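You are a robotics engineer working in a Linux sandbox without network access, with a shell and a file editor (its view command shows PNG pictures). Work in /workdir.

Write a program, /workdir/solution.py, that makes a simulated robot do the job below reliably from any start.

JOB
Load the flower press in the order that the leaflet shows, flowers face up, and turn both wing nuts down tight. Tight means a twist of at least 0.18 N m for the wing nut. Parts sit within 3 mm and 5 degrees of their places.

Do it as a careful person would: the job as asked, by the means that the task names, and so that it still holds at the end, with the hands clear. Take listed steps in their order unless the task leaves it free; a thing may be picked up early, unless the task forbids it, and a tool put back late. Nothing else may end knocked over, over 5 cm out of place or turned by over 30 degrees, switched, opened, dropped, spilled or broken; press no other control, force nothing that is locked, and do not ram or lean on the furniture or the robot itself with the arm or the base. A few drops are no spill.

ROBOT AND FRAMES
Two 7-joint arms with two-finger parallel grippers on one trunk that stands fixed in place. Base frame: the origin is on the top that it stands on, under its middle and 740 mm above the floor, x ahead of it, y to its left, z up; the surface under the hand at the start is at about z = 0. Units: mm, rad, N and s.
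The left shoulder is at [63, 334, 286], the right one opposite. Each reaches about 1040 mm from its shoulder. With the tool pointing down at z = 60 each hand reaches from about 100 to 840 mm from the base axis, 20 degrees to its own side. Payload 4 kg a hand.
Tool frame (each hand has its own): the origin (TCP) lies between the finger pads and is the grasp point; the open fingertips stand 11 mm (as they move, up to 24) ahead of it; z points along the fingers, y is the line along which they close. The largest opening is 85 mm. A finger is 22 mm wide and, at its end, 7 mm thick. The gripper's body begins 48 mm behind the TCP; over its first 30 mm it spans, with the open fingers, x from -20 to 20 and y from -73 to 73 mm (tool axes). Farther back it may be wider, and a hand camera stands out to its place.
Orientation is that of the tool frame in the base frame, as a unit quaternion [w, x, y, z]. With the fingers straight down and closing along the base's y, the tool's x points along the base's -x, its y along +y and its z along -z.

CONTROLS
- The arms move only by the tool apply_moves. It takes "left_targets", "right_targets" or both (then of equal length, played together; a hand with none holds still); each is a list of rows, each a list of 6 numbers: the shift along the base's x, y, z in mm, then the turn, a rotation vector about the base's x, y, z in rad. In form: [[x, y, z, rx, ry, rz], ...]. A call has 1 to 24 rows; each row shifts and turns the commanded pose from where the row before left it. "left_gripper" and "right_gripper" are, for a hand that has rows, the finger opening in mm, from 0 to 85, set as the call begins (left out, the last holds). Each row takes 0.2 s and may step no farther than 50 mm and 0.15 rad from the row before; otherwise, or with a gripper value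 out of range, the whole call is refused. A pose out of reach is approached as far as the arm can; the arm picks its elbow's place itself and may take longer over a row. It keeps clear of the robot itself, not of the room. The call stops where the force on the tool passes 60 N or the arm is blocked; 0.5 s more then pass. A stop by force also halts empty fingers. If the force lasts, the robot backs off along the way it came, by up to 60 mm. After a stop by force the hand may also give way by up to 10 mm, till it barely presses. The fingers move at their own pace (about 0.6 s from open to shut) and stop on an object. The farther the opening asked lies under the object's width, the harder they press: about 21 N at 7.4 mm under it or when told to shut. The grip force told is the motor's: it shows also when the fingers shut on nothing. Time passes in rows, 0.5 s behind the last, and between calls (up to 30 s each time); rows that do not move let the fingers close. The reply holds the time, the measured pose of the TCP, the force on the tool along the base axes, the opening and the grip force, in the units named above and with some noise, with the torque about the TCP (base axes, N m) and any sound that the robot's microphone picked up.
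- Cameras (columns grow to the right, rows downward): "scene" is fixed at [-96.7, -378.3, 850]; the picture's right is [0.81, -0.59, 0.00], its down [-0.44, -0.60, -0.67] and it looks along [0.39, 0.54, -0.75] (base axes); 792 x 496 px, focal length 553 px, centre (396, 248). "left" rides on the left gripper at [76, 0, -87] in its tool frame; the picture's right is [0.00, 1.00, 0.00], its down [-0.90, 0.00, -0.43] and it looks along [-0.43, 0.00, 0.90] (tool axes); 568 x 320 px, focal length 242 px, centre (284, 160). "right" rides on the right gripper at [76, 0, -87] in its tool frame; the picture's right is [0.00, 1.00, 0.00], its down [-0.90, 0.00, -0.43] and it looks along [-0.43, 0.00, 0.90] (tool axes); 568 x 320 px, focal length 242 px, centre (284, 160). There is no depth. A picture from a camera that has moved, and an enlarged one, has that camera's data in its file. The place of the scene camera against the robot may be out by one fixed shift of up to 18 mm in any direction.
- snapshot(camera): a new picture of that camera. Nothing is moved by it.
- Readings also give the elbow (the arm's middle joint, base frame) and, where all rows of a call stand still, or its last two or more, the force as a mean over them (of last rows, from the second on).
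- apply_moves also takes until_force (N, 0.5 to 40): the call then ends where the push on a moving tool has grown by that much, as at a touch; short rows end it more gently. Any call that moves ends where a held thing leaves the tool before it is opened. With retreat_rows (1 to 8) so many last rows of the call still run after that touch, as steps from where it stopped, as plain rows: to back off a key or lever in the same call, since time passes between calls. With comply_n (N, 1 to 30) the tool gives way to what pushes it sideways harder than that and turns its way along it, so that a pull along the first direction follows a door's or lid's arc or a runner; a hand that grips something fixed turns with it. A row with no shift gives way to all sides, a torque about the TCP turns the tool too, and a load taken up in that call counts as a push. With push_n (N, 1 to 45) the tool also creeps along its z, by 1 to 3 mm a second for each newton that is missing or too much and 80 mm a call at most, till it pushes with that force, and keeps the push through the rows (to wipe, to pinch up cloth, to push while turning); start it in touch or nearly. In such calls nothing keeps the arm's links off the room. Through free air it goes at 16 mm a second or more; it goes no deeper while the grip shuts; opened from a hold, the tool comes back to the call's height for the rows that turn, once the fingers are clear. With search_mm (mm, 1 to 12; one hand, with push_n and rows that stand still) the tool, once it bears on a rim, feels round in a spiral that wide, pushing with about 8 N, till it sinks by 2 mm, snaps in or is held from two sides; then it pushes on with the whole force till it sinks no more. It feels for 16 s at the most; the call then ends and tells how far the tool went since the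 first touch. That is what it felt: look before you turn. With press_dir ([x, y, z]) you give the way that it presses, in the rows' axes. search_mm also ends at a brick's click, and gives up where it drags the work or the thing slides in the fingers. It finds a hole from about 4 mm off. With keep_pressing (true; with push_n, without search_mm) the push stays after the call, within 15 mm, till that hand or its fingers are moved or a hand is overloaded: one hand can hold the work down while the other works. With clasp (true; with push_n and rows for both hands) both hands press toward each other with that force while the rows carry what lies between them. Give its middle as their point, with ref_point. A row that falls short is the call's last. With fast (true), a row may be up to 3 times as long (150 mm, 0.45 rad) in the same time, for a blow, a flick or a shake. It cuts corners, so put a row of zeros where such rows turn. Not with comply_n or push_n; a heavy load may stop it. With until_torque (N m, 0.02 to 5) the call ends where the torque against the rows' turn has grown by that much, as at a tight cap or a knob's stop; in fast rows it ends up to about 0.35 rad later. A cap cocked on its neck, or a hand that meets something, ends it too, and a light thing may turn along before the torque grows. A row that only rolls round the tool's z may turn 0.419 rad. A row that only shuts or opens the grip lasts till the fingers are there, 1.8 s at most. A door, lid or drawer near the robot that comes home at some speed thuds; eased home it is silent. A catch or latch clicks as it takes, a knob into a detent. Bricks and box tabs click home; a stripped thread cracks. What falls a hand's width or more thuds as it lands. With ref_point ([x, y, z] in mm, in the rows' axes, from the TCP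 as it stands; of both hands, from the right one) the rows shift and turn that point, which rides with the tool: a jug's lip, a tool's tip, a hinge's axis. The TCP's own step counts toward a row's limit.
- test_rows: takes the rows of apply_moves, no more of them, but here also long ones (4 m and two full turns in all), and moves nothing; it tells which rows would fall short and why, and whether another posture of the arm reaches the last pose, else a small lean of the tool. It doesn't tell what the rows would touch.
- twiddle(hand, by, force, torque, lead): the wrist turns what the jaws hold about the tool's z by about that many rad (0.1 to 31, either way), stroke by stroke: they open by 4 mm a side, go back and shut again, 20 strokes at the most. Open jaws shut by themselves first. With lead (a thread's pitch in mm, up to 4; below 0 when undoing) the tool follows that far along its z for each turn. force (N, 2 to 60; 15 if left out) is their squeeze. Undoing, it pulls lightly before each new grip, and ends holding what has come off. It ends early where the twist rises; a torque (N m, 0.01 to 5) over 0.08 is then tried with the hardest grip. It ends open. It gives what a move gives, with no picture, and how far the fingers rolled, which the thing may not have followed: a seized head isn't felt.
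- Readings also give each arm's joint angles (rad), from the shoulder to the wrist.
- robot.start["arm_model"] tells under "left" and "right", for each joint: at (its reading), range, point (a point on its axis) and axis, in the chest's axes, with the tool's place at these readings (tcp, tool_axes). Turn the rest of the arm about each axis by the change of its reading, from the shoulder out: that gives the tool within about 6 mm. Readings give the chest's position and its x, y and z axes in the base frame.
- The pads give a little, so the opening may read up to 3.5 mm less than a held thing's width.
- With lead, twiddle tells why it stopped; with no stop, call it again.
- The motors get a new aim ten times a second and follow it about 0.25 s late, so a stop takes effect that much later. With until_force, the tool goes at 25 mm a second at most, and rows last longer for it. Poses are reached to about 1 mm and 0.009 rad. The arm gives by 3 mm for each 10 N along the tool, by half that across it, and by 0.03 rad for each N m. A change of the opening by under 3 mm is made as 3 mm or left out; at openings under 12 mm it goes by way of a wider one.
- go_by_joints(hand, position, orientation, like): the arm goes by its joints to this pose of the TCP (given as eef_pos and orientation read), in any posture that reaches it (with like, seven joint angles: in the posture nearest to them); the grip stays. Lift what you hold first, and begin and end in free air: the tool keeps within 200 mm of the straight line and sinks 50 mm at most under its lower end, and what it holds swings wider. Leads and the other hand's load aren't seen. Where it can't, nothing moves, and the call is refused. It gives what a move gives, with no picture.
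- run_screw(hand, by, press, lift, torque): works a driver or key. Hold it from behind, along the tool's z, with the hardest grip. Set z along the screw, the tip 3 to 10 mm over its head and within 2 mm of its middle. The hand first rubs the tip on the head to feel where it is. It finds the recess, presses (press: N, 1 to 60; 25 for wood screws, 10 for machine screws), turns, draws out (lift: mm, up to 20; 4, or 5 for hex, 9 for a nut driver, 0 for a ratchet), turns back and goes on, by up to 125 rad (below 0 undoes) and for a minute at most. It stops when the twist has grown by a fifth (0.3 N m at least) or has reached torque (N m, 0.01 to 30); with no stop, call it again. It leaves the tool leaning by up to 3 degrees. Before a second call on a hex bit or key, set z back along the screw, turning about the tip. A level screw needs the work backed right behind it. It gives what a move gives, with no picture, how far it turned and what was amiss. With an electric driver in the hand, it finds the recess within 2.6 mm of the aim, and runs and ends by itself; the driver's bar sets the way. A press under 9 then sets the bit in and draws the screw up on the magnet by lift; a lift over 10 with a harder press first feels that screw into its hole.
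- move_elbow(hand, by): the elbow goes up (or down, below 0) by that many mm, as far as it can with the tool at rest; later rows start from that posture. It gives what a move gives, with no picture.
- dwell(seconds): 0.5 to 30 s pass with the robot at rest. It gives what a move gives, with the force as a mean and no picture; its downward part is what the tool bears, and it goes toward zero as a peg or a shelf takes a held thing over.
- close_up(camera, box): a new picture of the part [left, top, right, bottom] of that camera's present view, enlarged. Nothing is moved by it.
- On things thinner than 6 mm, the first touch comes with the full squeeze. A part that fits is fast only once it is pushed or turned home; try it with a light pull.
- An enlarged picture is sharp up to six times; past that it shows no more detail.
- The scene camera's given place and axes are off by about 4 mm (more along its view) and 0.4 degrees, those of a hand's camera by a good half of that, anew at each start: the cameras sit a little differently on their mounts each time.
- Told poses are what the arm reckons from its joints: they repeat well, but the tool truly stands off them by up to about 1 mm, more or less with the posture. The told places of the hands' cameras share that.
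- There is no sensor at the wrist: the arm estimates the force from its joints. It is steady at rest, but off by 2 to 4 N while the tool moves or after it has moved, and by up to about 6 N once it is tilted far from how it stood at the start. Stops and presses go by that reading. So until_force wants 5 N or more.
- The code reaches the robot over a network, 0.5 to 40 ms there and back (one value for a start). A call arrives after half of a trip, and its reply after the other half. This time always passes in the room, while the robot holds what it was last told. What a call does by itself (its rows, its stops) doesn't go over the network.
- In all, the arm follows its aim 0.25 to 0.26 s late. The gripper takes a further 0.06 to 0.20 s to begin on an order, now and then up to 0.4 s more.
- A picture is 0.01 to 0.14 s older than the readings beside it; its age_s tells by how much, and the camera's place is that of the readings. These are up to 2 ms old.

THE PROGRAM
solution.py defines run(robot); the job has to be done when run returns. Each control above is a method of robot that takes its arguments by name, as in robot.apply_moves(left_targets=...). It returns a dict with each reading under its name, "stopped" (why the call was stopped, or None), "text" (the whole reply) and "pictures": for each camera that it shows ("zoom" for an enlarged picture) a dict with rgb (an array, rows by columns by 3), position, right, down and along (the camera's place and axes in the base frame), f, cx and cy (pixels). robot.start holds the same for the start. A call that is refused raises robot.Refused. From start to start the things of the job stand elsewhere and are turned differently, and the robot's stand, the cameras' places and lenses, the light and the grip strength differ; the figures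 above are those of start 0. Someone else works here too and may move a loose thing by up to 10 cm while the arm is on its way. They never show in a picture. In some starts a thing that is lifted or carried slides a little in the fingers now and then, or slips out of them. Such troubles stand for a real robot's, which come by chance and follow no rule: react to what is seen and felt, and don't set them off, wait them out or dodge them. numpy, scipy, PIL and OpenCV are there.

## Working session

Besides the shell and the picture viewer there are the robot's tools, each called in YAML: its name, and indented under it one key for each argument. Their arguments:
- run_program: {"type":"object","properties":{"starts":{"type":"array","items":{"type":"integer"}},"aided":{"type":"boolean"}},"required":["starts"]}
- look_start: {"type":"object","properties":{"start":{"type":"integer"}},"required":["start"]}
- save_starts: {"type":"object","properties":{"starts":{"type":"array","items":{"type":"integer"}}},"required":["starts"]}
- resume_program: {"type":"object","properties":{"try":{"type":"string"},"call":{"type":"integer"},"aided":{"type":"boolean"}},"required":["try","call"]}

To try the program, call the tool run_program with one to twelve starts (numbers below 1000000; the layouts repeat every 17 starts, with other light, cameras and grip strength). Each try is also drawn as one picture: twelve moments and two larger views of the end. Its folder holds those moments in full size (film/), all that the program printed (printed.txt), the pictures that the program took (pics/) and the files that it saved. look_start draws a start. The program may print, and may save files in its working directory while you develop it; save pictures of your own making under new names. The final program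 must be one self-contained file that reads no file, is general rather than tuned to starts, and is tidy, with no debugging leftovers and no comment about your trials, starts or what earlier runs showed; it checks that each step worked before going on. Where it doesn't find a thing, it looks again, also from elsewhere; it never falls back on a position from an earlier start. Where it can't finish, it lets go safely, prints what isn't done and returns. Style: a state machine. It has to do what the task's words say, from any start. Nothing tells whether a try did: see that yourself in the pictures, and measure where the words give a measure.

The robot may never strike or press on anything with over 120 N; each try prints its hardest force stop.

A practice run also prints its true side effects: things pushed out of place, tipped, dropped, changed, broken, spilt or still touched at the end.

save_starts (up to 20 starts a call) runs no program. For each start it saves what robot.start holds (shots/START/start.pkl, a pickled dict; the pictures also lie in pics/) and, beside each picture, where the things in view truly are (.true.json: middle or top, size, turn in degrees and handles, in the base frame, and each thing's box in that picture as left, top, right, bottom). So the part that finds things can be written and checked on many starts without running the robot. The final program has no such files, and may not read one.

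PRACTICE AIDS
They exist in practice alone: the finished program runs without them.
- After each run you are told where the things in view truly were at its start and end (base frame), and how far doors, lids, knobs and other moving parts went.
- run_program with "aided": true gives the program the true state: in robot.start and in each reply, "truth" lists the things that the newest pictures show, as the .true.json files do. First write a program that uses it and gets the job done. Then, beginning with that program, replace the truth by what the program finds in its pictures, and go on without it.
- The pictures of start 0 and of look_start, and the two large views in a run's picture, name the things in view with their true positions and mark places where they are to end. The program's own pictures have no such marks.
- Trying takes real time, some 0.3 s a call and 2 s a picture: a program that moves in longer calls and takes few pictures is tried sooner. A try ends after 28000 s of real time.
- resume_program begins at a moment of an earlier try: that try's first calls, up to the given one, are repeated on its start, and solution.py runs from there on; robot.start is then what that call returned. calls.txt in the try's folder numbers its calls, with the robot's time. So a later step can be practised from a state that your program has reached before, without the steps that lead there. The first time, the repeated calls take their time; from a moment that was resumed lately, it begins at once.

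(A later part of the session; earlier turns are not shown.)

run_program:
  starts: [175,176,177,178,179,180,181,182,183,184]
  aided: true

```text
start 175: the program ran to its end; ended at 1220 s after 908 calls; force stops 0; side effects: none; picture: runs/033_start175/film.png
truly, at the start (base frame, mm): press base middle [324.0, 128.0, 30.0], turned -81.0 degrees; vent card middle [401.0, -136.0, 14.0], turned -84.0 degrees; violet blotter middle [198.0, 457.0, 14.0], turned -91.0 degrees; felt pad middle [374.0, 453.0, 14.0], turned -91.0 degrees; daisy blotter middle [313.0, -145.0, 14.0], turned -84.0 degrees; vent card middle [286.0, 455.0, 14.0], turned -91.0 degrees; top board middle [541.0, -204.0, 27.0], turned 110.0 degrees; wing nut middle [184.0, 194.0, 11.0], turned -169.0 degrees; wing nut middle [172.0, 102.0, 11.0], turned 116.0 degrees; slatted rest middle [401.0, -136.0, 6.0], turned -84.0 degrees; flower press leaflet middle [615.0, 199.0, 133.0], turned -79.0 degrees; slatted rest middle [286.0, 455.0, 6.0], turned -91.0 degrees
truly, at the end (base frame, mm): press base middle [323.0, 128.0, 30.0], turned -81.0 degrees; vent card middle [323.0, 128.0, 18.0], turned 99.0 degrees; violet blotter middle [377.0, 136.0, 12.0], turned -81.0 degrees; felt pad middle [374.0, 453.0, 14.0], turned -91.0 degrees; daisy blotter middle [313.0, -145.0, 14.0], turned -84.0 degrees; vent card middle [419.0, -297.0, 2.0], turned 30.0 degrees; top board middle [541.0, -204.0, 27.0], turned 110.0 degrees; wing nut middle [184.0, 194.0, 11.0], turned -169.0 degrees; wing nut middle [172.0, 102.0, 11.0], turned 116.0 degrees; slatted rest middle [286.0, 455.0, 6.0], turned -91.0 degrees
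113 Setback: dropped on purpose
217 Setback: dropped on purpose
294 Setback: the violet blotter does not show its face
393 Setback: the violet blotter does not show its face
1215 Giving up: 'pick' keeps failing.
1220 Not done: the violet blotter is not in the press; the felt pad is not in the press; the da

start 176: the program ran to its end; ended at 622 s after 542 calls; force stops 0; side effects: none; picture: runs/033_start176/film.png
truly, at the start (base frame, mm): press base middle [341.0, 76.0, 30.0], turned -79.0 degrees; vent card middle [255.0, -182.0, 14.0], turned -79.0 degrees; violet blotter middle [247.0, 374.0, 14.0], turned -80.0 degrees; felt pad middle [421.0, 405.0, 14.0], turned -80.0 degrees; daisy blotter middle [169.0, -199.0, 14.0], turned -79.0 degrees; vent card middle [334.0, 389.0, 14.0], turned -80.0 degrees; top board middle [350.0, -239.0, 27.0], turned 99.0 degrees; wing nut middle [177.0, 121.0, 11.0], turned -67.0 degrees; wing nut middle [202.0, -9.0, 11.0], turned 82.0 degrees; flower press leaflet middle [615.0, 129.0, 133.0], turned -79.0 degrees; slatted rest middle [334.0, 389.0, 6.0], turned -80.0 degrees; slatted rest middle [255.0, -182.0, 6.0], turned -79.0 degrees
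truly, at the end (base frame, mm): press base middle [337.0, 76.0, 30.0], turned -79.0 degrees; vent card middle [337.0, 77.0, 34.0], turned 101.0 degrees; violet blotter middle [336.0, 75.0, 22.0], turned -79.0 degrees; felt pad middle [336.0, 75.0, 26.0], turned -79.0 degrees; daisy blotter middle [336.0, 76.0, 30.0], turned 101.0 degrees; vent card middle [337.0, 75.0, 18.0], turned -79.0 degrees; top board middle [338.0, 76.0, 53.0], turned -79.0 degrees; wing nut middle [177.0, 121.0, 11.0], turned -67.0 degrees; wing nut middle [202.0, -9.0, 11.0], turned 82.0 degrees; teal letter middle [136.0, 657.0, 42.0], turned -83.0 degrees; wooden bird middle [295.0, 729.0, 22.0], turned -67.0 degrees
106 Setback: dropped on purpose
221 Setback: dropped on purpose
344 Setback: dropped on purpose
451 Setback: dropped on purpose
622 Not done: a wing nut is not tight; a wing nut is not tight.

start 177: the program ran to its end; ended at 732 s after 602 calls; force stops 0; side effects: none; picture: runs/033_start177/film.png
truly, at the start (base frame, mm): press base middle [341.0, 76.0, 30.0], turned -79.0 degrees; vent card middle [355.0, -239.0, 14.0], turned -76.0 degrees; violet blotter middle [259.0, 350.0, 14.0], turned -66.0 degrees; felt pad middle [420.0, 422.0, 14.0], turned -66.0 degrees; daisy blotter middle [269.0, -260.0, 14.0], turned -76.0 degrees; vent card middle [339.0, 386.0, 14.0], turned -66.0 degrees; top board middle [479.0, -209.0, 29.0], turned -33.0 degrees; wing nut middle [182.0, 152.0, 11.0], turned 27.0 degrees; wing nut middle [211.0, -46.0, 11.0], turned 123.0 degrees; flower press leaflet middle [615.0, 129.0, 133.0], turned -79.0 degrees; slatted rest middle [355.0, -239.0, 6.0], turned -76.0 degrees; slatted rest middle [339.0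, 386.0, 6.0], turned -66.0 degrees
truly, at the end (base frame, mm): press base middle [347.0, 76.0, 30.0], turned -82.0 degrees; vent card middle [347.0, 76.0, 18.0], turned 98.0 degrees; felt pad middle [346.0, 76.0, 26.0], turned -82.0 degrees; daisy blotter middle [346.0, 77.0, 30.0], turned 98.0 degrees; vent card middle [348.0, 77.0, 34.0], turned -82.0 degrees; top board middle [347.0, 76.0, 53.0], turned -82.0 degrees; wing nut middle [182.0, 152.0, 11.0], turned 27.0 degrees; wing nut middle [211.0, -46.0, 11.0], turned 123.0 degrees; teal letter middle [136.0, 657.0, 42.0], turned -83.0 degrees; slatted rest middle [355.0, -239.0, 6.0], turned -76.0 degrees; wooden bird middle [295.0, 729.0, 22.0], turned -67.0 degrees
163 Setback: dropped on purpose
216 Setback: a finger meets something beside the violet blotter
298 Setback: dropped on purpose
512 Setback: dropped on purpose
732 Not done: a wing nut is not tight; a wing nut is not tight.

start 178: the program ran to its end; ended at 725 s after 633 calls; force stops 0; side effects: none; picture: runs/033_start178/film.png
truly, at the start (base frame, mm): press base middle [377.0, -30.0, 30.0], turned -79.0 degrees; vent card middle [415.0, -331.0, 14.0], turned -69.0 degrees; violet blotter middle [183.0, 211.0, 14.0], turned -58.0 degrees; felt pad middle [331.0, 305.0, 14.0], turned -58.0 degrees; daisy blotter middle [333.0, -363.0, 14.0], turned -69.0 degrees; vent card middle [257.0, 258.0, 14.0], turned -58.0 degrees; top board middle [521.0, -323.0, 29.0], turned 105.0 degrees; wing nut middle [266.0, -133.0, 11.0], turned 12.0 degrees; wing nut middle [202.0, 38.0, 11.0], turned 134.0 degrees; flower press leaflet middle [650.0, 23.0, 133.0], turned -79.0 degrees; slatted rest middle [415.0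, -331.0, 6.0], turned -69.0 degrees; slatted rest middle [257.0, 258.0, 6.0], turned -58.0 degrees
truly, at the end (base frame, mm): press base middle [390.0, -27.0, 30.0], turned -75.0 degrees; vent card middle [391.0, -27.0, 18.0], turned -75.0 degrees; violet blotter middle [391.0, -27.0, 22.0], turned -75.0 degrees; felt pad middle [391.0, -27.0, 26.0], turned 105.0 degrees; daisy blotter middle [391.0, -27.0, 30.0], turned -75.0 degrees; top board middle [390.0, -26.0, 53.0], turned -75.0 degrees; wing nut middle [266.0, -133.0, 11.0], turned 12.0 degrees; wing nut middle [202.0, 38.0, 11.0], turned 134.0 degrees; purple letter middle [145.0, 638.0, 42.0], turned -76.0 degrees
98 Setback: dropped on purpose
292 Setback: dropped on purpose
373 Setback: dropped on purpose
385 Setback: the vent card is not where it seemed to be
725 Not done: a wing nut is not tight; a wing nut is not tight.

start 179: the program ran to its end; ended at 1228 s after 1052 calls; force stops 7, the hardest at 65 N; side effects: none; picture: runs/033_start179/film.png
truly, at the start (base frame, mm): press base middle [341.0, 76.0, 30.0], turned -79.0 degrees; vent card middle [405.0, -208.0, 14.0], turned -74.0 degrees; violet blotter middle [240.0, 350.0, 14.0], turned -67.0 degrees; felt pad middle [402.0, 418.0, 14.0], turned -67.0 degrees; daisy blotter middle [321.0, -231.0, 14.0], turned -74.0 degrees; vent card middle [321.0, 384.0, 14.0], turned -67.0 degrees; top board middle [492.0, -260.0, 27.0], turned -82.0 degrees; wing nut middle [216.0, -63.0, 11.0], turned -88.0 degrees; wing nut middle [161.0, -36.0, 11.0], turned 153.0 degrees; flower press leaflet middle [615.0, 129.0, 133.0], turned -79.0 degrees; slatted rest middle [405.0, -208.0, 6.0], turned -74.0 degrees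; slatted rest middle [321.0, 384.0, 6.0], turned -67.0 degrees
truly, at the end (base frame, mm): press base middle [352.0, 78.0, 30.0], turned -76.0 degrees; vent card middle [353.0, 78.0, 18.0], turned -76.0 degrees; violet blotter middle [353.0, 79.0, 22.0], turned -76.0 degrees; felt pad middle [353.0, 79.0, 26.0], turned 103.0 degrees; daisy blotter middle [353.0, 79.0, 30.0], turned 104.0 degrees; vent card middle [353.0, 78.0, 34.0], turned 104.0 degrees; top board middle [265.0, 50.0, 20.0], turned -72.0 degrees; wing nut middle [216.0, -63.0, 11.0], turned -88.0 degrees; wing nut middle [161.0, -36.0, 11.0], turned 153.0 degrees; teal letter middle [136.0, 657.0, 42.0], turned -83.0 degrees; wooden bird middle [295.0, 729.0, 22.0], turned -67.0 degrees
113 Setback: dropped on purpose
153 Setback: the left hand stopped in row 6 (left hand): the held thing left the tool
241 Setback: dropped on purpose
302 Setback: the left hand stopped in row 5 (left hand): the held thing left the tool
1222 Giving up: 'pick' keeps failing.
1228 Not done: the top board is not in the press; a wing nut is not tight; a wing nut is not ti

start 180: the program ran to its end; ended at 1050 s after 862 calls; force stops 4, the hardest at 78 N; side effects: none; picture: runs/033_start180/film.png
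truly, at the start (base frame, mm): press base middle [341.0, 146.0, 30.0], turned -79.0 degrees; vent card middle [358.0, -161.0, 14.0], turned -79.0 degrees; violet blotter middle [195.0, 419.0, 14.0], turned -69.0 degrees; felt pad middle [359.0, 482.0, 14.0], turned -69.0 degrees; daisy blotter middle [272.0, -177.0, 14.0], turned -79.0 degrees; vent card middle [277.0, 450.0, 14.0], turned -69.0 degrees; top board middle [432.0, -149.0, 29.0], turned -84.0 degrees; wing nut middle [146.0, -15.0, 11.0], turned 17.0 degrees; wing nut middle [127.0, 186.0, 11.0], turned 49.0 degrees; flower press leaflet middle [615.0, 199.0, 133.0], turned -79.0 degrees; slatted rest middle [358.0, -161.0, 6.0], turned -79.0 degrees; slatted rest middle [277.0, 450.0, 6.0], turned -69.0 degrees
truly, at the end (base frame, mm): press base middle [352.0, 151.0, 30.0], turned -75.0 degrees; vent card middle [351.0, 151.0, 34.0], turned -75.0 degrees; violet blotter middle [353.0, 152.0, 22.0], turned -75.0 degrees; felt pad middle [353.0, 152.0, 26.0], turned -75.0 degrees; daisy blotter middle [352.0, 152.0, 30.0], turned 106.0 degrees; vent card middle [353.0, 152.0, 18.0], turned -75.0 degrees; top board middle [462.0, 179.0, 20.0], turned -72.0 degrees; wing nut middle [146.0, -15.0, 11.0], turned 17.0 degrees; wing nut middle [127.0, 186.0, 11.0], turned 49.0 degrees
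90 Setback: a finger meets something beside the vent card
135 Setback: dropped on purpose
163 Setback: the fingers did not close on the vent card as they should
277 Setback: dropped on purpose
1038 Giving up: 'survey' keeps failing.
1050 Not done: the top board is not in the press; a wing nut is not tight; a wing nut is not ti

start 181: the program ran to its end; ended at 727 s after 649 calls; force stops 0; side effects: none; picture: runs/033_start181/film.png
truly, at the start (base frame, mm): press base middle [299.0, -19.0, 30.0], turned -65.0 degrees; vent card middle [406.0, -274.0, 14.0], turned -76.0 degrees; violet blotter middle [215.0, 222.0, 14.0], turned -63.0 degrees; felt pad middle [373.0, 301.0, 14.0], turned -63.0 degrees; daisy blotter middle [320.0, -296.0, 14.0], turned -76.0 degrees; vent card middle [294.0, 261.0, 14.0], turned -63.0 degrees; top board middle [491.0, -253.0, 29.0], turned -76.0 degrees; wing nut middle [174.0, 127.0, 11.0], turned 102.0 degrees; wing nut middle [156.0, -65.0, 11.0], turned -50.0 degrees; flower press leaflet middle [615.0, 58.0, 133.0], turned -79.0 degrees; slatted rest middle [406.0, -274.0, 6.0], turned -76.0 degrees; slatted rest middle [294.0, 261.0, 6.0], turned -63.0 degrees
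truly, at the end (base frame, mm): press base middle [303.0, -16.0, 30.0], turned -63.0 degrees; daisy blotter middle [304.0, -15.0, 30.0], turned -63.0 degrees; vent card middle [304.0, -16.0, 34.0], turned -63.0 degrees; top board middle [304.0, -16.0, 53.0], turned -63.0 degrees; wing nut middle [174.0, 127.0, 11.0], turned 102.0 degrees; wing nut middle [151.0, -68.0, 11.0], turned -45.0 degrees; wooden bird middle [295.0, 659.0, 22.0], turned -67.0 degrees; pink letter middle [200.0, 680.0, 42.0], turned -73.0 degrees
114 Setback: dropped on purpose
166 Setback: dropped on purpose
299 Setback: dropped on purpose
394 Setback: a finger meets something beside the daisy blotter
727 Not done: a wing nut is not tight; a wing nut is not tight.

start 182: the program ran to its end; ended at 463 s after 338 calls; force stops 0; side effects: none; picture: runs/033_start182/film.png
truly, at the start (base frame, mm): press base middle [341.0, 146.0, 30.0], turned -79.0 degrees; vent card middle [448.0, -144.0, 14.0], turned -89.0 degrees; violet blotter middle [188.0, 386.0, 14.0], turned -72.0 degrees; felt pad middle [355.0, 441.0, 14.0], turned -72.0 degrees; daisy blotter middle [361.0, -148.0, 14.0], turned -87.0 degrees; vent card middle [272.0, 414.0, 14.0], turned -72.0 degrees; top board middle [585.0, -224.0, 25.0], turned -17.0 degrees; wing nut middle [182.0, 66.0, 11.0], turned -28.0 degrees; wing nut middle [121.0, 46.0, 11.0], turned 155.0 degrees; slatted rest middle [449.0, -144.0, 6.0], turned -87.0 degrees; flower press leaflet middle [615.0, 200.0, 133.0], turned -79.0 degrees; slatted rest middle [272.0, 414.0, 6.0], turned -72.0 degrees
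truly, at the end (base frame, mm): press base middle [342.0, 147.0, 30.0], turned -79.0 degrees; vent card middle [342.0, 147.0, 18.0], turned -79.0 degrees; violet blotter middle [341.0, 143.0, 61.0], turned -76.0 degrees; felt pad middle [355.0, 441.0, 14.0], turned -72.0 degrees; daisy blotter middle [361.0, -148.0, 14.0], turned -87.0 degrees; vent card middle [206.0, -48.0, 2.0], turned -120.0 degrees; top board middle [585.0, -224.0, 25.0], turned -17.0 degrees; wing nut middle [182.0, 66.0, 11.0], turned -28.0 degrees; wing nut middle [121.0, 46.0, 11.0], turned 155.0 degrees
129 Setback: dropped on purpose
203 Setback: dropped on purpose
284 Setback: the violet blotter does not show its face
458 Giving up: 'survey' keeps failing.
463 Not done: the violet blotter is not in the press; the felt pad is not in the press; the da

start 183: the program ran to its end; ended at 799 s after 603 calls; force stops 0; side effects: none; picture: runs/033_start183/film.png
truly, at the start (base frame, mm): press base middle [341.0, 76.0, 30.0], turned -79.0 degrees; vent card middle [252.0, -214.0, 14.0], turned -85.0 degrees; violet blotter middle [229.0, 381.0, 14.0], turned -90.0 degrees; felt pad middle [405.0, 382.0, 14.0], turned -90.0 degrees; daisy blotter middle [165.0, -221.0, 14.0], turned -85.0 degrees; vent card middle [317.0, 382.0, 14.0], turned -90.0 degrees; top board middle [350.0, -303.0, 26.0], turned -78.0 degrees; wing nut middle [185.0, 222.0, 11.0], turned -6.0 degrees; wing nut middle [125.0, 79.0, 11.0], turned 40.0 degrees; flower press leaflet middle [615.0, 129.0, 133.0], turned -79.0 degrees; slatted rest middle [317.0, 382.0, 6.0], turned -90.0 degrees; slatted rest middle [252.0, -214.0, 6.0], turned -85.0 degrees
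truly, at the end (base frame, mm): 
136 Setback: dropped on purpose
216 Setback: the violet blotter does not show its face
257 Setback: the right hand stopped in row 3 (right hand): the held thing left the tool
330 Setback: the violet blotter does not show its face
793 Giving up: 'choose' keeps failing.
799 Not done: the violet blotter is not in the press; the felt pad is not in the press; the da

start 184: the program ran to its end; ended at 826 s after 706 calls; force stops 0; side effects: none; picture: runs/033_start184/film.png
truly, at the start (base frame, mm): press base middle [341.0, 146.0, 30.0], turned -79.0 degrees; vent card middle [308.0, -157.0, 14.0], turned -72.0 degrees; violet blotter middle [195.0, 423.0, 14.0], turned -72.0 degrees; felt pad middle [362.0, 477.0, 14.0], turned -72.0 degrees; daisy blotter middle [224.0, -184.0, 14.0], turned -72.0 degrees; vent card middle [278.0, 450.0, 14.0], turned -72.0 degrees; top board middle [379.0, -155.0, 29.0], turned 107.0 degrees; wing nut middle [173.0, 74.0, 11.0], turned 40.0 degrees; wing nut middle [238.0, 32.0, 11.0], turned -95.0 degrees; flower press leaflet middle [615.0, 199.0, 133.0], turned -79.0 degrees; slatted rest middle [308.0, -157.0, 6.0], turned -72.0 degrees; slatted rest middle [278.0, 450.0, 6.0], turned -72.0 degrees
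truly, at the end (base frame, mm): press base middle [351.0, 150.0, 30.0], turned -77.0 degrees; vent card middle [350.0, 150.0, 34.0], turned -77.0 degrees; violet blotter middle [350.0, 151.0, 22.0], turned -77.0 degrees; felt pad middle [350.0, 150.0, 26.0], turned -77.0 degrees; daisy blotter middle [350.0, 150.0, 30.0], turned -77.0 degrees; vent card middle [350.0, 150.0, 18.0], turned -77.0 degrees; top board middle [352.0, 151.0, 53.0], turned -77.0 degrees; wing nut middle [173.0, 74.0, 11.0], turned 40.0 degrees; wing nut middle [238.0, 32.0, 11.0], turned -95.0 degrees
147 Setback: dropped on purpose
285 Setback: dropped on purpose
378 Setback: a finger meets something beside the felt pad
414 Setback: a finger meets something beside the felt pad
826 Not done: a wing nut is not tight; a wing nut is not tight.
```

```bash
cd /workdir; cp -r dev dev_bak033; for s in 179 180; do echo "== $s"; sed -n '/DROP top/,$p' runs/033_start$s/log.txt | grep "measure\|grip \|PRINT\|down\|STOP\|fallen\|closed" | grep -v "changed by" | cut -c1-135 | head -22; done
```

```text
== 179
 789  902 PRINT Setback: dropped on purpose
 801  914 fallen 0.84
 801  914 measure top board 0.84 0.24 [269.06  51.24  23.46] [107.75  53.02] False
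 801  914 grip right top board 0 3.14 0 72
 806  921 PRINT Setback: the right hand falls short by 9 mm
 824  943 fallen 0.91
 824  943 measure top board 0.91 0.24 [269.16  51.88  23.68] [107.63  52.7 ] False
 824  943 grip left top board 0 3.14 0 72
 831  952 STOP apply_moves stopped in row 1 (left hand): the force on the tool passed its limit at 65 N (the readings are from after th
 831  952 PRINT Setback: the left hand stopped in row 1 (left hand): the force on the tool passed its limit at 65 N (the readings are f
 846  970 fallen 0.87
 846  970 measure top board 0.87 0.22 [268.9   51.91  23.26] [107.67  52.92] False
 846  970 grip right top board -12 3.14 0 72
 851  977 STOP apply_moves stopped in row 1 (right hand): the force on the tool passed its limit at 61 N (the readings are from after t
 851  977 PRINT Setback: the right hand stopped in row 1 (right hand): the force on the tool passed its limit at 61 N (the readings are
 864  991 fallen 0.86
 864  991 measure top board 0.86 0.25 [269.1   51.91  23.29] [107.82  52.9 ] False
 864  991 grip right top board 0 3.14 0 72
 869  998 STOP apply_moves stopped in row 1 (right hand): the force on the tool passed its limit at 60 N (the readings are from after t
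 869  998 PRINT Setback: the right hand stopped in row 1 (right hand): the force on the tool passed its limit at 60 N (the readings are
 883 1014 fallen 0.82
 883 1014 measure top board 0.82 0.24 [269.01  51.42  23.58] [107.91  52.96] False
== 180
 538  634 PRINT Setback: dropped on purpose
 554  654 measure top board 0.95 0.33 [466.56 180.13  24.81] [108.11  51.86] False
 554  654 grip left top board 24 3.14 0.65 72
 566  669 STOP apply_moves stopped in row 1 (left hand): the force on the tool passed its limit at 78 N (the readings are from after th
 566  669 PRINT Setback: the left hand stopped in row 1 (left hand): the force on the tool passed its limit at 78 N (the readings are f
 586  692 measure top board 0.96 0.26 [466.28 180.9   25.16] [108.27  52.21] False
 586  692 grip left top board 0 3.14 0.65 72
 599  709 STOP apply_moves stopped in row 1 (left hand): the arm was blocked (hand on something outside); the commanded pose is now the
 599  709 PRINT Setback: the left hand stopped in row 1 (left hand): the arm was blocked (hand on something outside)
 617  731 measure top board 0.79 0.58 [473.09 169.64  29.2 ] [108.14  64.71] False
 617  731 grip right top board 24 0 0.65 72
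 624  742 PRINT Setback: the right hand has no way there: it found no way there; nothing moved
 642  768 fallen 0.77
 642  768 measure top board 0.77 0.49 [471.83 176.97  26.42] [108.24  64.11] False
 642  768 grip right top board 24 0 0.65 72
 649  778 PRINT Setback: the right hand has no way there: it found no way there; nothing moved
 664  797 fallen 0.65
 664  797 measure top board 0.65 0.84 [473.18 167.87  33.  ] [107.7   64.93] False
 664  797 PRINT Setback: the top board is not where it seemed to be
 678  813 measure top board 0.82 0.23 [467.12 180.45  25.9 ] [107.96  51.86] False
 678  813 grip left top board 0 3.14 0.65 72
 692  831 STOP apply_moves stopped in row 1 (left hand): the arm was blocked (hand on something outside); the commanded pose is now the
```

```bash
cd /workdir; for s in 175 182 183; do echo "== $s"; sed -n '/DROP violet/,$p' runs/033_start$s/log.txt | grep "DROP\|measure\|survey \|PRINT\|choose \|drag \|handover" | cut -c1-215 | head -17; done
```

```text
== 175
 173  214 DROP violet blotter [  0.85 -14.    73.09]
 176  217 PRINT Setback: dropped on purpose
 184  225 survey [323.34 128.27   0.31] ('vent', [285.0, 454.0], 1.0, True) ('felt', [373.0, 453.0], 1.0, True) ('dais', [317.0, -143.0], 1.0, True) ('top ', [543.0, -201.0], 1.0, True) ('wing', [177.0, 101.0], 0.92
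 184  225 choose violet blotter [285.24 454.38  10.  ] False 3.08 left violet blotter 0 3.14 0.20 68
 193  238 measure violet blotter 0.90 0.12 [285.56 455.6   12.  ] [88.5  0. ] False
 196  240 measure violet blotter 0.89 0.11 [285.11 455.51  12.  ] [88.66  0.  ] False
 220  270 handover -4.86 0.98
 239  294 PRINT Setback: the violet blotter does not show its face
 253  316 survey [323.34 128.27   0.31] ('vent', [196.0, -3.0], 1.0, True) ('felt', [374.0, 453.0], 1.0, True) ('dais', [316.0, -143.0], 1.0, True) ('top ', [544.0, -202.0], 1.0, True) ('wing', [178.0, 100.0], 0.97,
 253  316 choose violet blotter [196.05  -2.64  10.  ] False 0.66 left violet blotter 0 3.14 0 68
 264  332 measure violet blotter 0.92 0.13 [198.33 -16.15   0.  ] [89.86  0.  ] False
 267  334 measure violet blotter 0.91 0.13 [198.45 -16.11   0.  ] [89.85  0.  ] False
 293  369 handover -0.34 1.22
 312  393 PRINT Setback: the violet blotter does not show its face
 324  415 survey [323.34 128.27   0.31] ('felt', [374.0, 452.0], 1.0, True) ('vent', [420.0, -297.0], 1.0, True) ('dais', [317.0, -143.0], 1.0, True) ('top ', [544.0, -202.0], 1.0, True) ('wing', [189.0, 195.0], 0.9
 324  415 choose violet blotter [ 420.07 -297.48   10.  ] False 0.54 right violet blotter 0 0 0 68
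 332  426 measure violet blotter 0.97 0.09 [ 418.68 -297.42    0.  ] [29.88  0.  ] False
== 182
 163  200 DROP violet blotter [-2.86  3.   95.71]
 166  203 PRINT Setback: dropped on purpose
 173  211 survey [341.6  147.47   0.12] ('vent', [271.0, 411.0], 1.0, True) ('felt', [355.0, 440.0], 1.0, True) ('wing', [182.0, 64.0], 1.0, True) ('wing', [121.0, 43.0], 1.0, True) ('dais', [363.0, -150.0], 1.0, Tr
 173  211 choose violet blotter [271.34 411.43  10.  ] False 3.05 right violet blotter 0 0 0.35 68
 182  225 measure violet blotter 0.93 0.22 [271.71 413.78  12.  ] [108.26   0.  ] False
 185  227 measure violet blotter 0.92 0.21 [271.4  414.02  12.  ] [108.35   0.  ] False
 210  258 handover -10.06 0.80
 231  284 PRINT Setback: the violet blotter does not show its face
 244  308 survey [341.6  147.47   0.12] ('vent', [208.0, -37.0], 1.0, True) ('felt', [356.0, 439.0], 1.0, True) ('wing', [182.0, 63.0], 1.0, True) ('wing', [122.0, 43.0], 1.0, True) ('dais', [362.0, -150.0], 1.0, Tr
 244  308 choose violet blotter [340.18 160.36  10.  ] True 3.61 right violet blotter 0 3.14 0 68
 252  322 survey [341.6  147.47   0.12] ('vent', [207.0, -34.0], 1.0, True) ('felt', [356.0, 440.0], 1.0, True) ('wing', [182.0, 64.0], 1.0, True) ('dais', [366.0, -147.0], 1.0, True) ('top ', [588.0, -223.0], 0.96,
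 252  322 choose violet blotter [341.67 161.07  10.  ] True 4.80 left violet blotter 0 0 0 68
 260  334 survey [341.6  147.47   0.12] ('vent', [207.0, -39.0], 1.0, True) ('felt', [357.0, 438.0], 1.0, True) ('wing', [121.0, 41.0], 1.0, True) ('wing', [183.0, 62.0], 1.0, True) ('dais', [363.0, -148.0], 1.0, Tr
 260  334 choose violet blotter [339.85 160.36  10.  ] True 6.05 right violet blotter -12 3.14 0 68
 268  348 survey [341.6  147.47   0.12] ('vent', [207.0, -35.0], 1.0, True) ('felt', [356.0, 439.0], 1.0, True) ('wing', [121.0, 43.0], 1.0, True) ('wing', [179.0, 66.0], 1.0, True) ('dais', [363.0, -148.0], 1.0, Tr
 268  348 choose violet blotter [339.85 160.36  10.  ] True 7.21 right violet blotter 0 3.14 0 63
 276  361 survey [341.6  147.47   0.12] ('vent', [207.0, -35.0], 1.0, True) ('felt', [355.0, 439.0], 1.0, True) ('wing', [121.0, 43.0], 1.0, True) ('wing', [181.0, 64.0], 1.0, True) ('dais', [364.0, -147.0], 1.0, Tr
== 183
 107  133 DROP violet blotter [-2.77 -8.   83.2 ]
 110  136 PRINT Setback: dropped on purpose
 117  144 survey [342.64  75.88  -0.27] ('felt', [408.0, 380.0], 1.0, True) ('vent', [253.0, -212.0], 1.0, True) ('dais', [165.0, -218.0], 1.0, True) ('top ', [351.0, -299.0], 0.98, True) ('wing', [127.0, 83.0], 0.9
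 117  144 choose violet blotter [ 252.6  -211.71   10.  ] False 2.69 left violet blotter 0 3.14 0.20 68
 127  160 measure violet blotter 1.00 0.11 [ 252.18 -212.94   12.  ] [94.57  0.  ] False
 130  162 measure violet blotter 0.86 0.11 [ 252.5  -212.87   12.  ] [94.42  0.  ] False
 152  192 handover -5.03 0.74
 171  216 PRINT Setback: the violet blotter does not show its face
 185  237 survey [342.64  75.88  -0.27] ('felt', [408.0, 380.0], 1.0, True) ('vent', [451.0, -132.0], 1.0, True) ('dais', [165.0, -220.0], 1.0, True) ('top ', [352.0, -300.0], 1.0, True) ('wing', [128.0, 76.0], 0.97
 185  237 choose violet blotter [ 450.67 -132.24   10.  ] False 2.16 right violet blotter 0 3.14 0 68
 193  247 measure violet blotter 0.94 0.08 [ 452.65 -128.82    0.  ] [89.83  0.  ] False
 196  249 measure violet blotter 0.94 0.07 [ 452.87 -128.98    0.  ] [89.77  0.  ] False
 203  257 STOP apply_moves stopped in row 3 (right hand): the held thing left the tool; the commanded pose is now the measured one
 203  257 PRINT Setback: the right hand stopped in row 3 (right hand): the held thing left the tool
 210  262 survey [342.64  75.88  -0.27] ('felt', [407.0, 380.0], 1.0, True) ('wing', [130.0, 80.0], 1.0, True) ('vent', [360.0, -132.0], 1.0, True) ('dais', [165.0, -220.0], 1.0, True) ('top ', [351.0, -302.0], 1.0,
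 210  262 choose violet blotter [359.68 -26.96  10.  ] False 1.88 right violet blotter -24 3.14 0 68
 217  270 measure violet blotter 0.93 0.14 [ 358.41 -131.61   10.74] [125.94   6.34] False
```

```bash
cd /workdir; ls; wc -l dev/p*.py
```

```text
__pycache__
dev
dev_bak019
dev_bak020
dev_bak022
dev_bak023
dev_bak025
dev_bak026
dev_bak030
dev_bak033
pics
runs
shots
solution.py
start0
w
   118 dev/p1_base.py
   363 dev/p2_arms.py
    98 dev/p3_kit.py
   141 dev/p4_views.py
   173 dev/p5_find.py
   128 dev/p5b_fit.py
   176 dev/p5c_shape.py
   168 dev/p6_grips.py
   234 dev/p7_bench.py
   644 dev/p8_job.py
    20 dev/plan17.py
  2263 total
```

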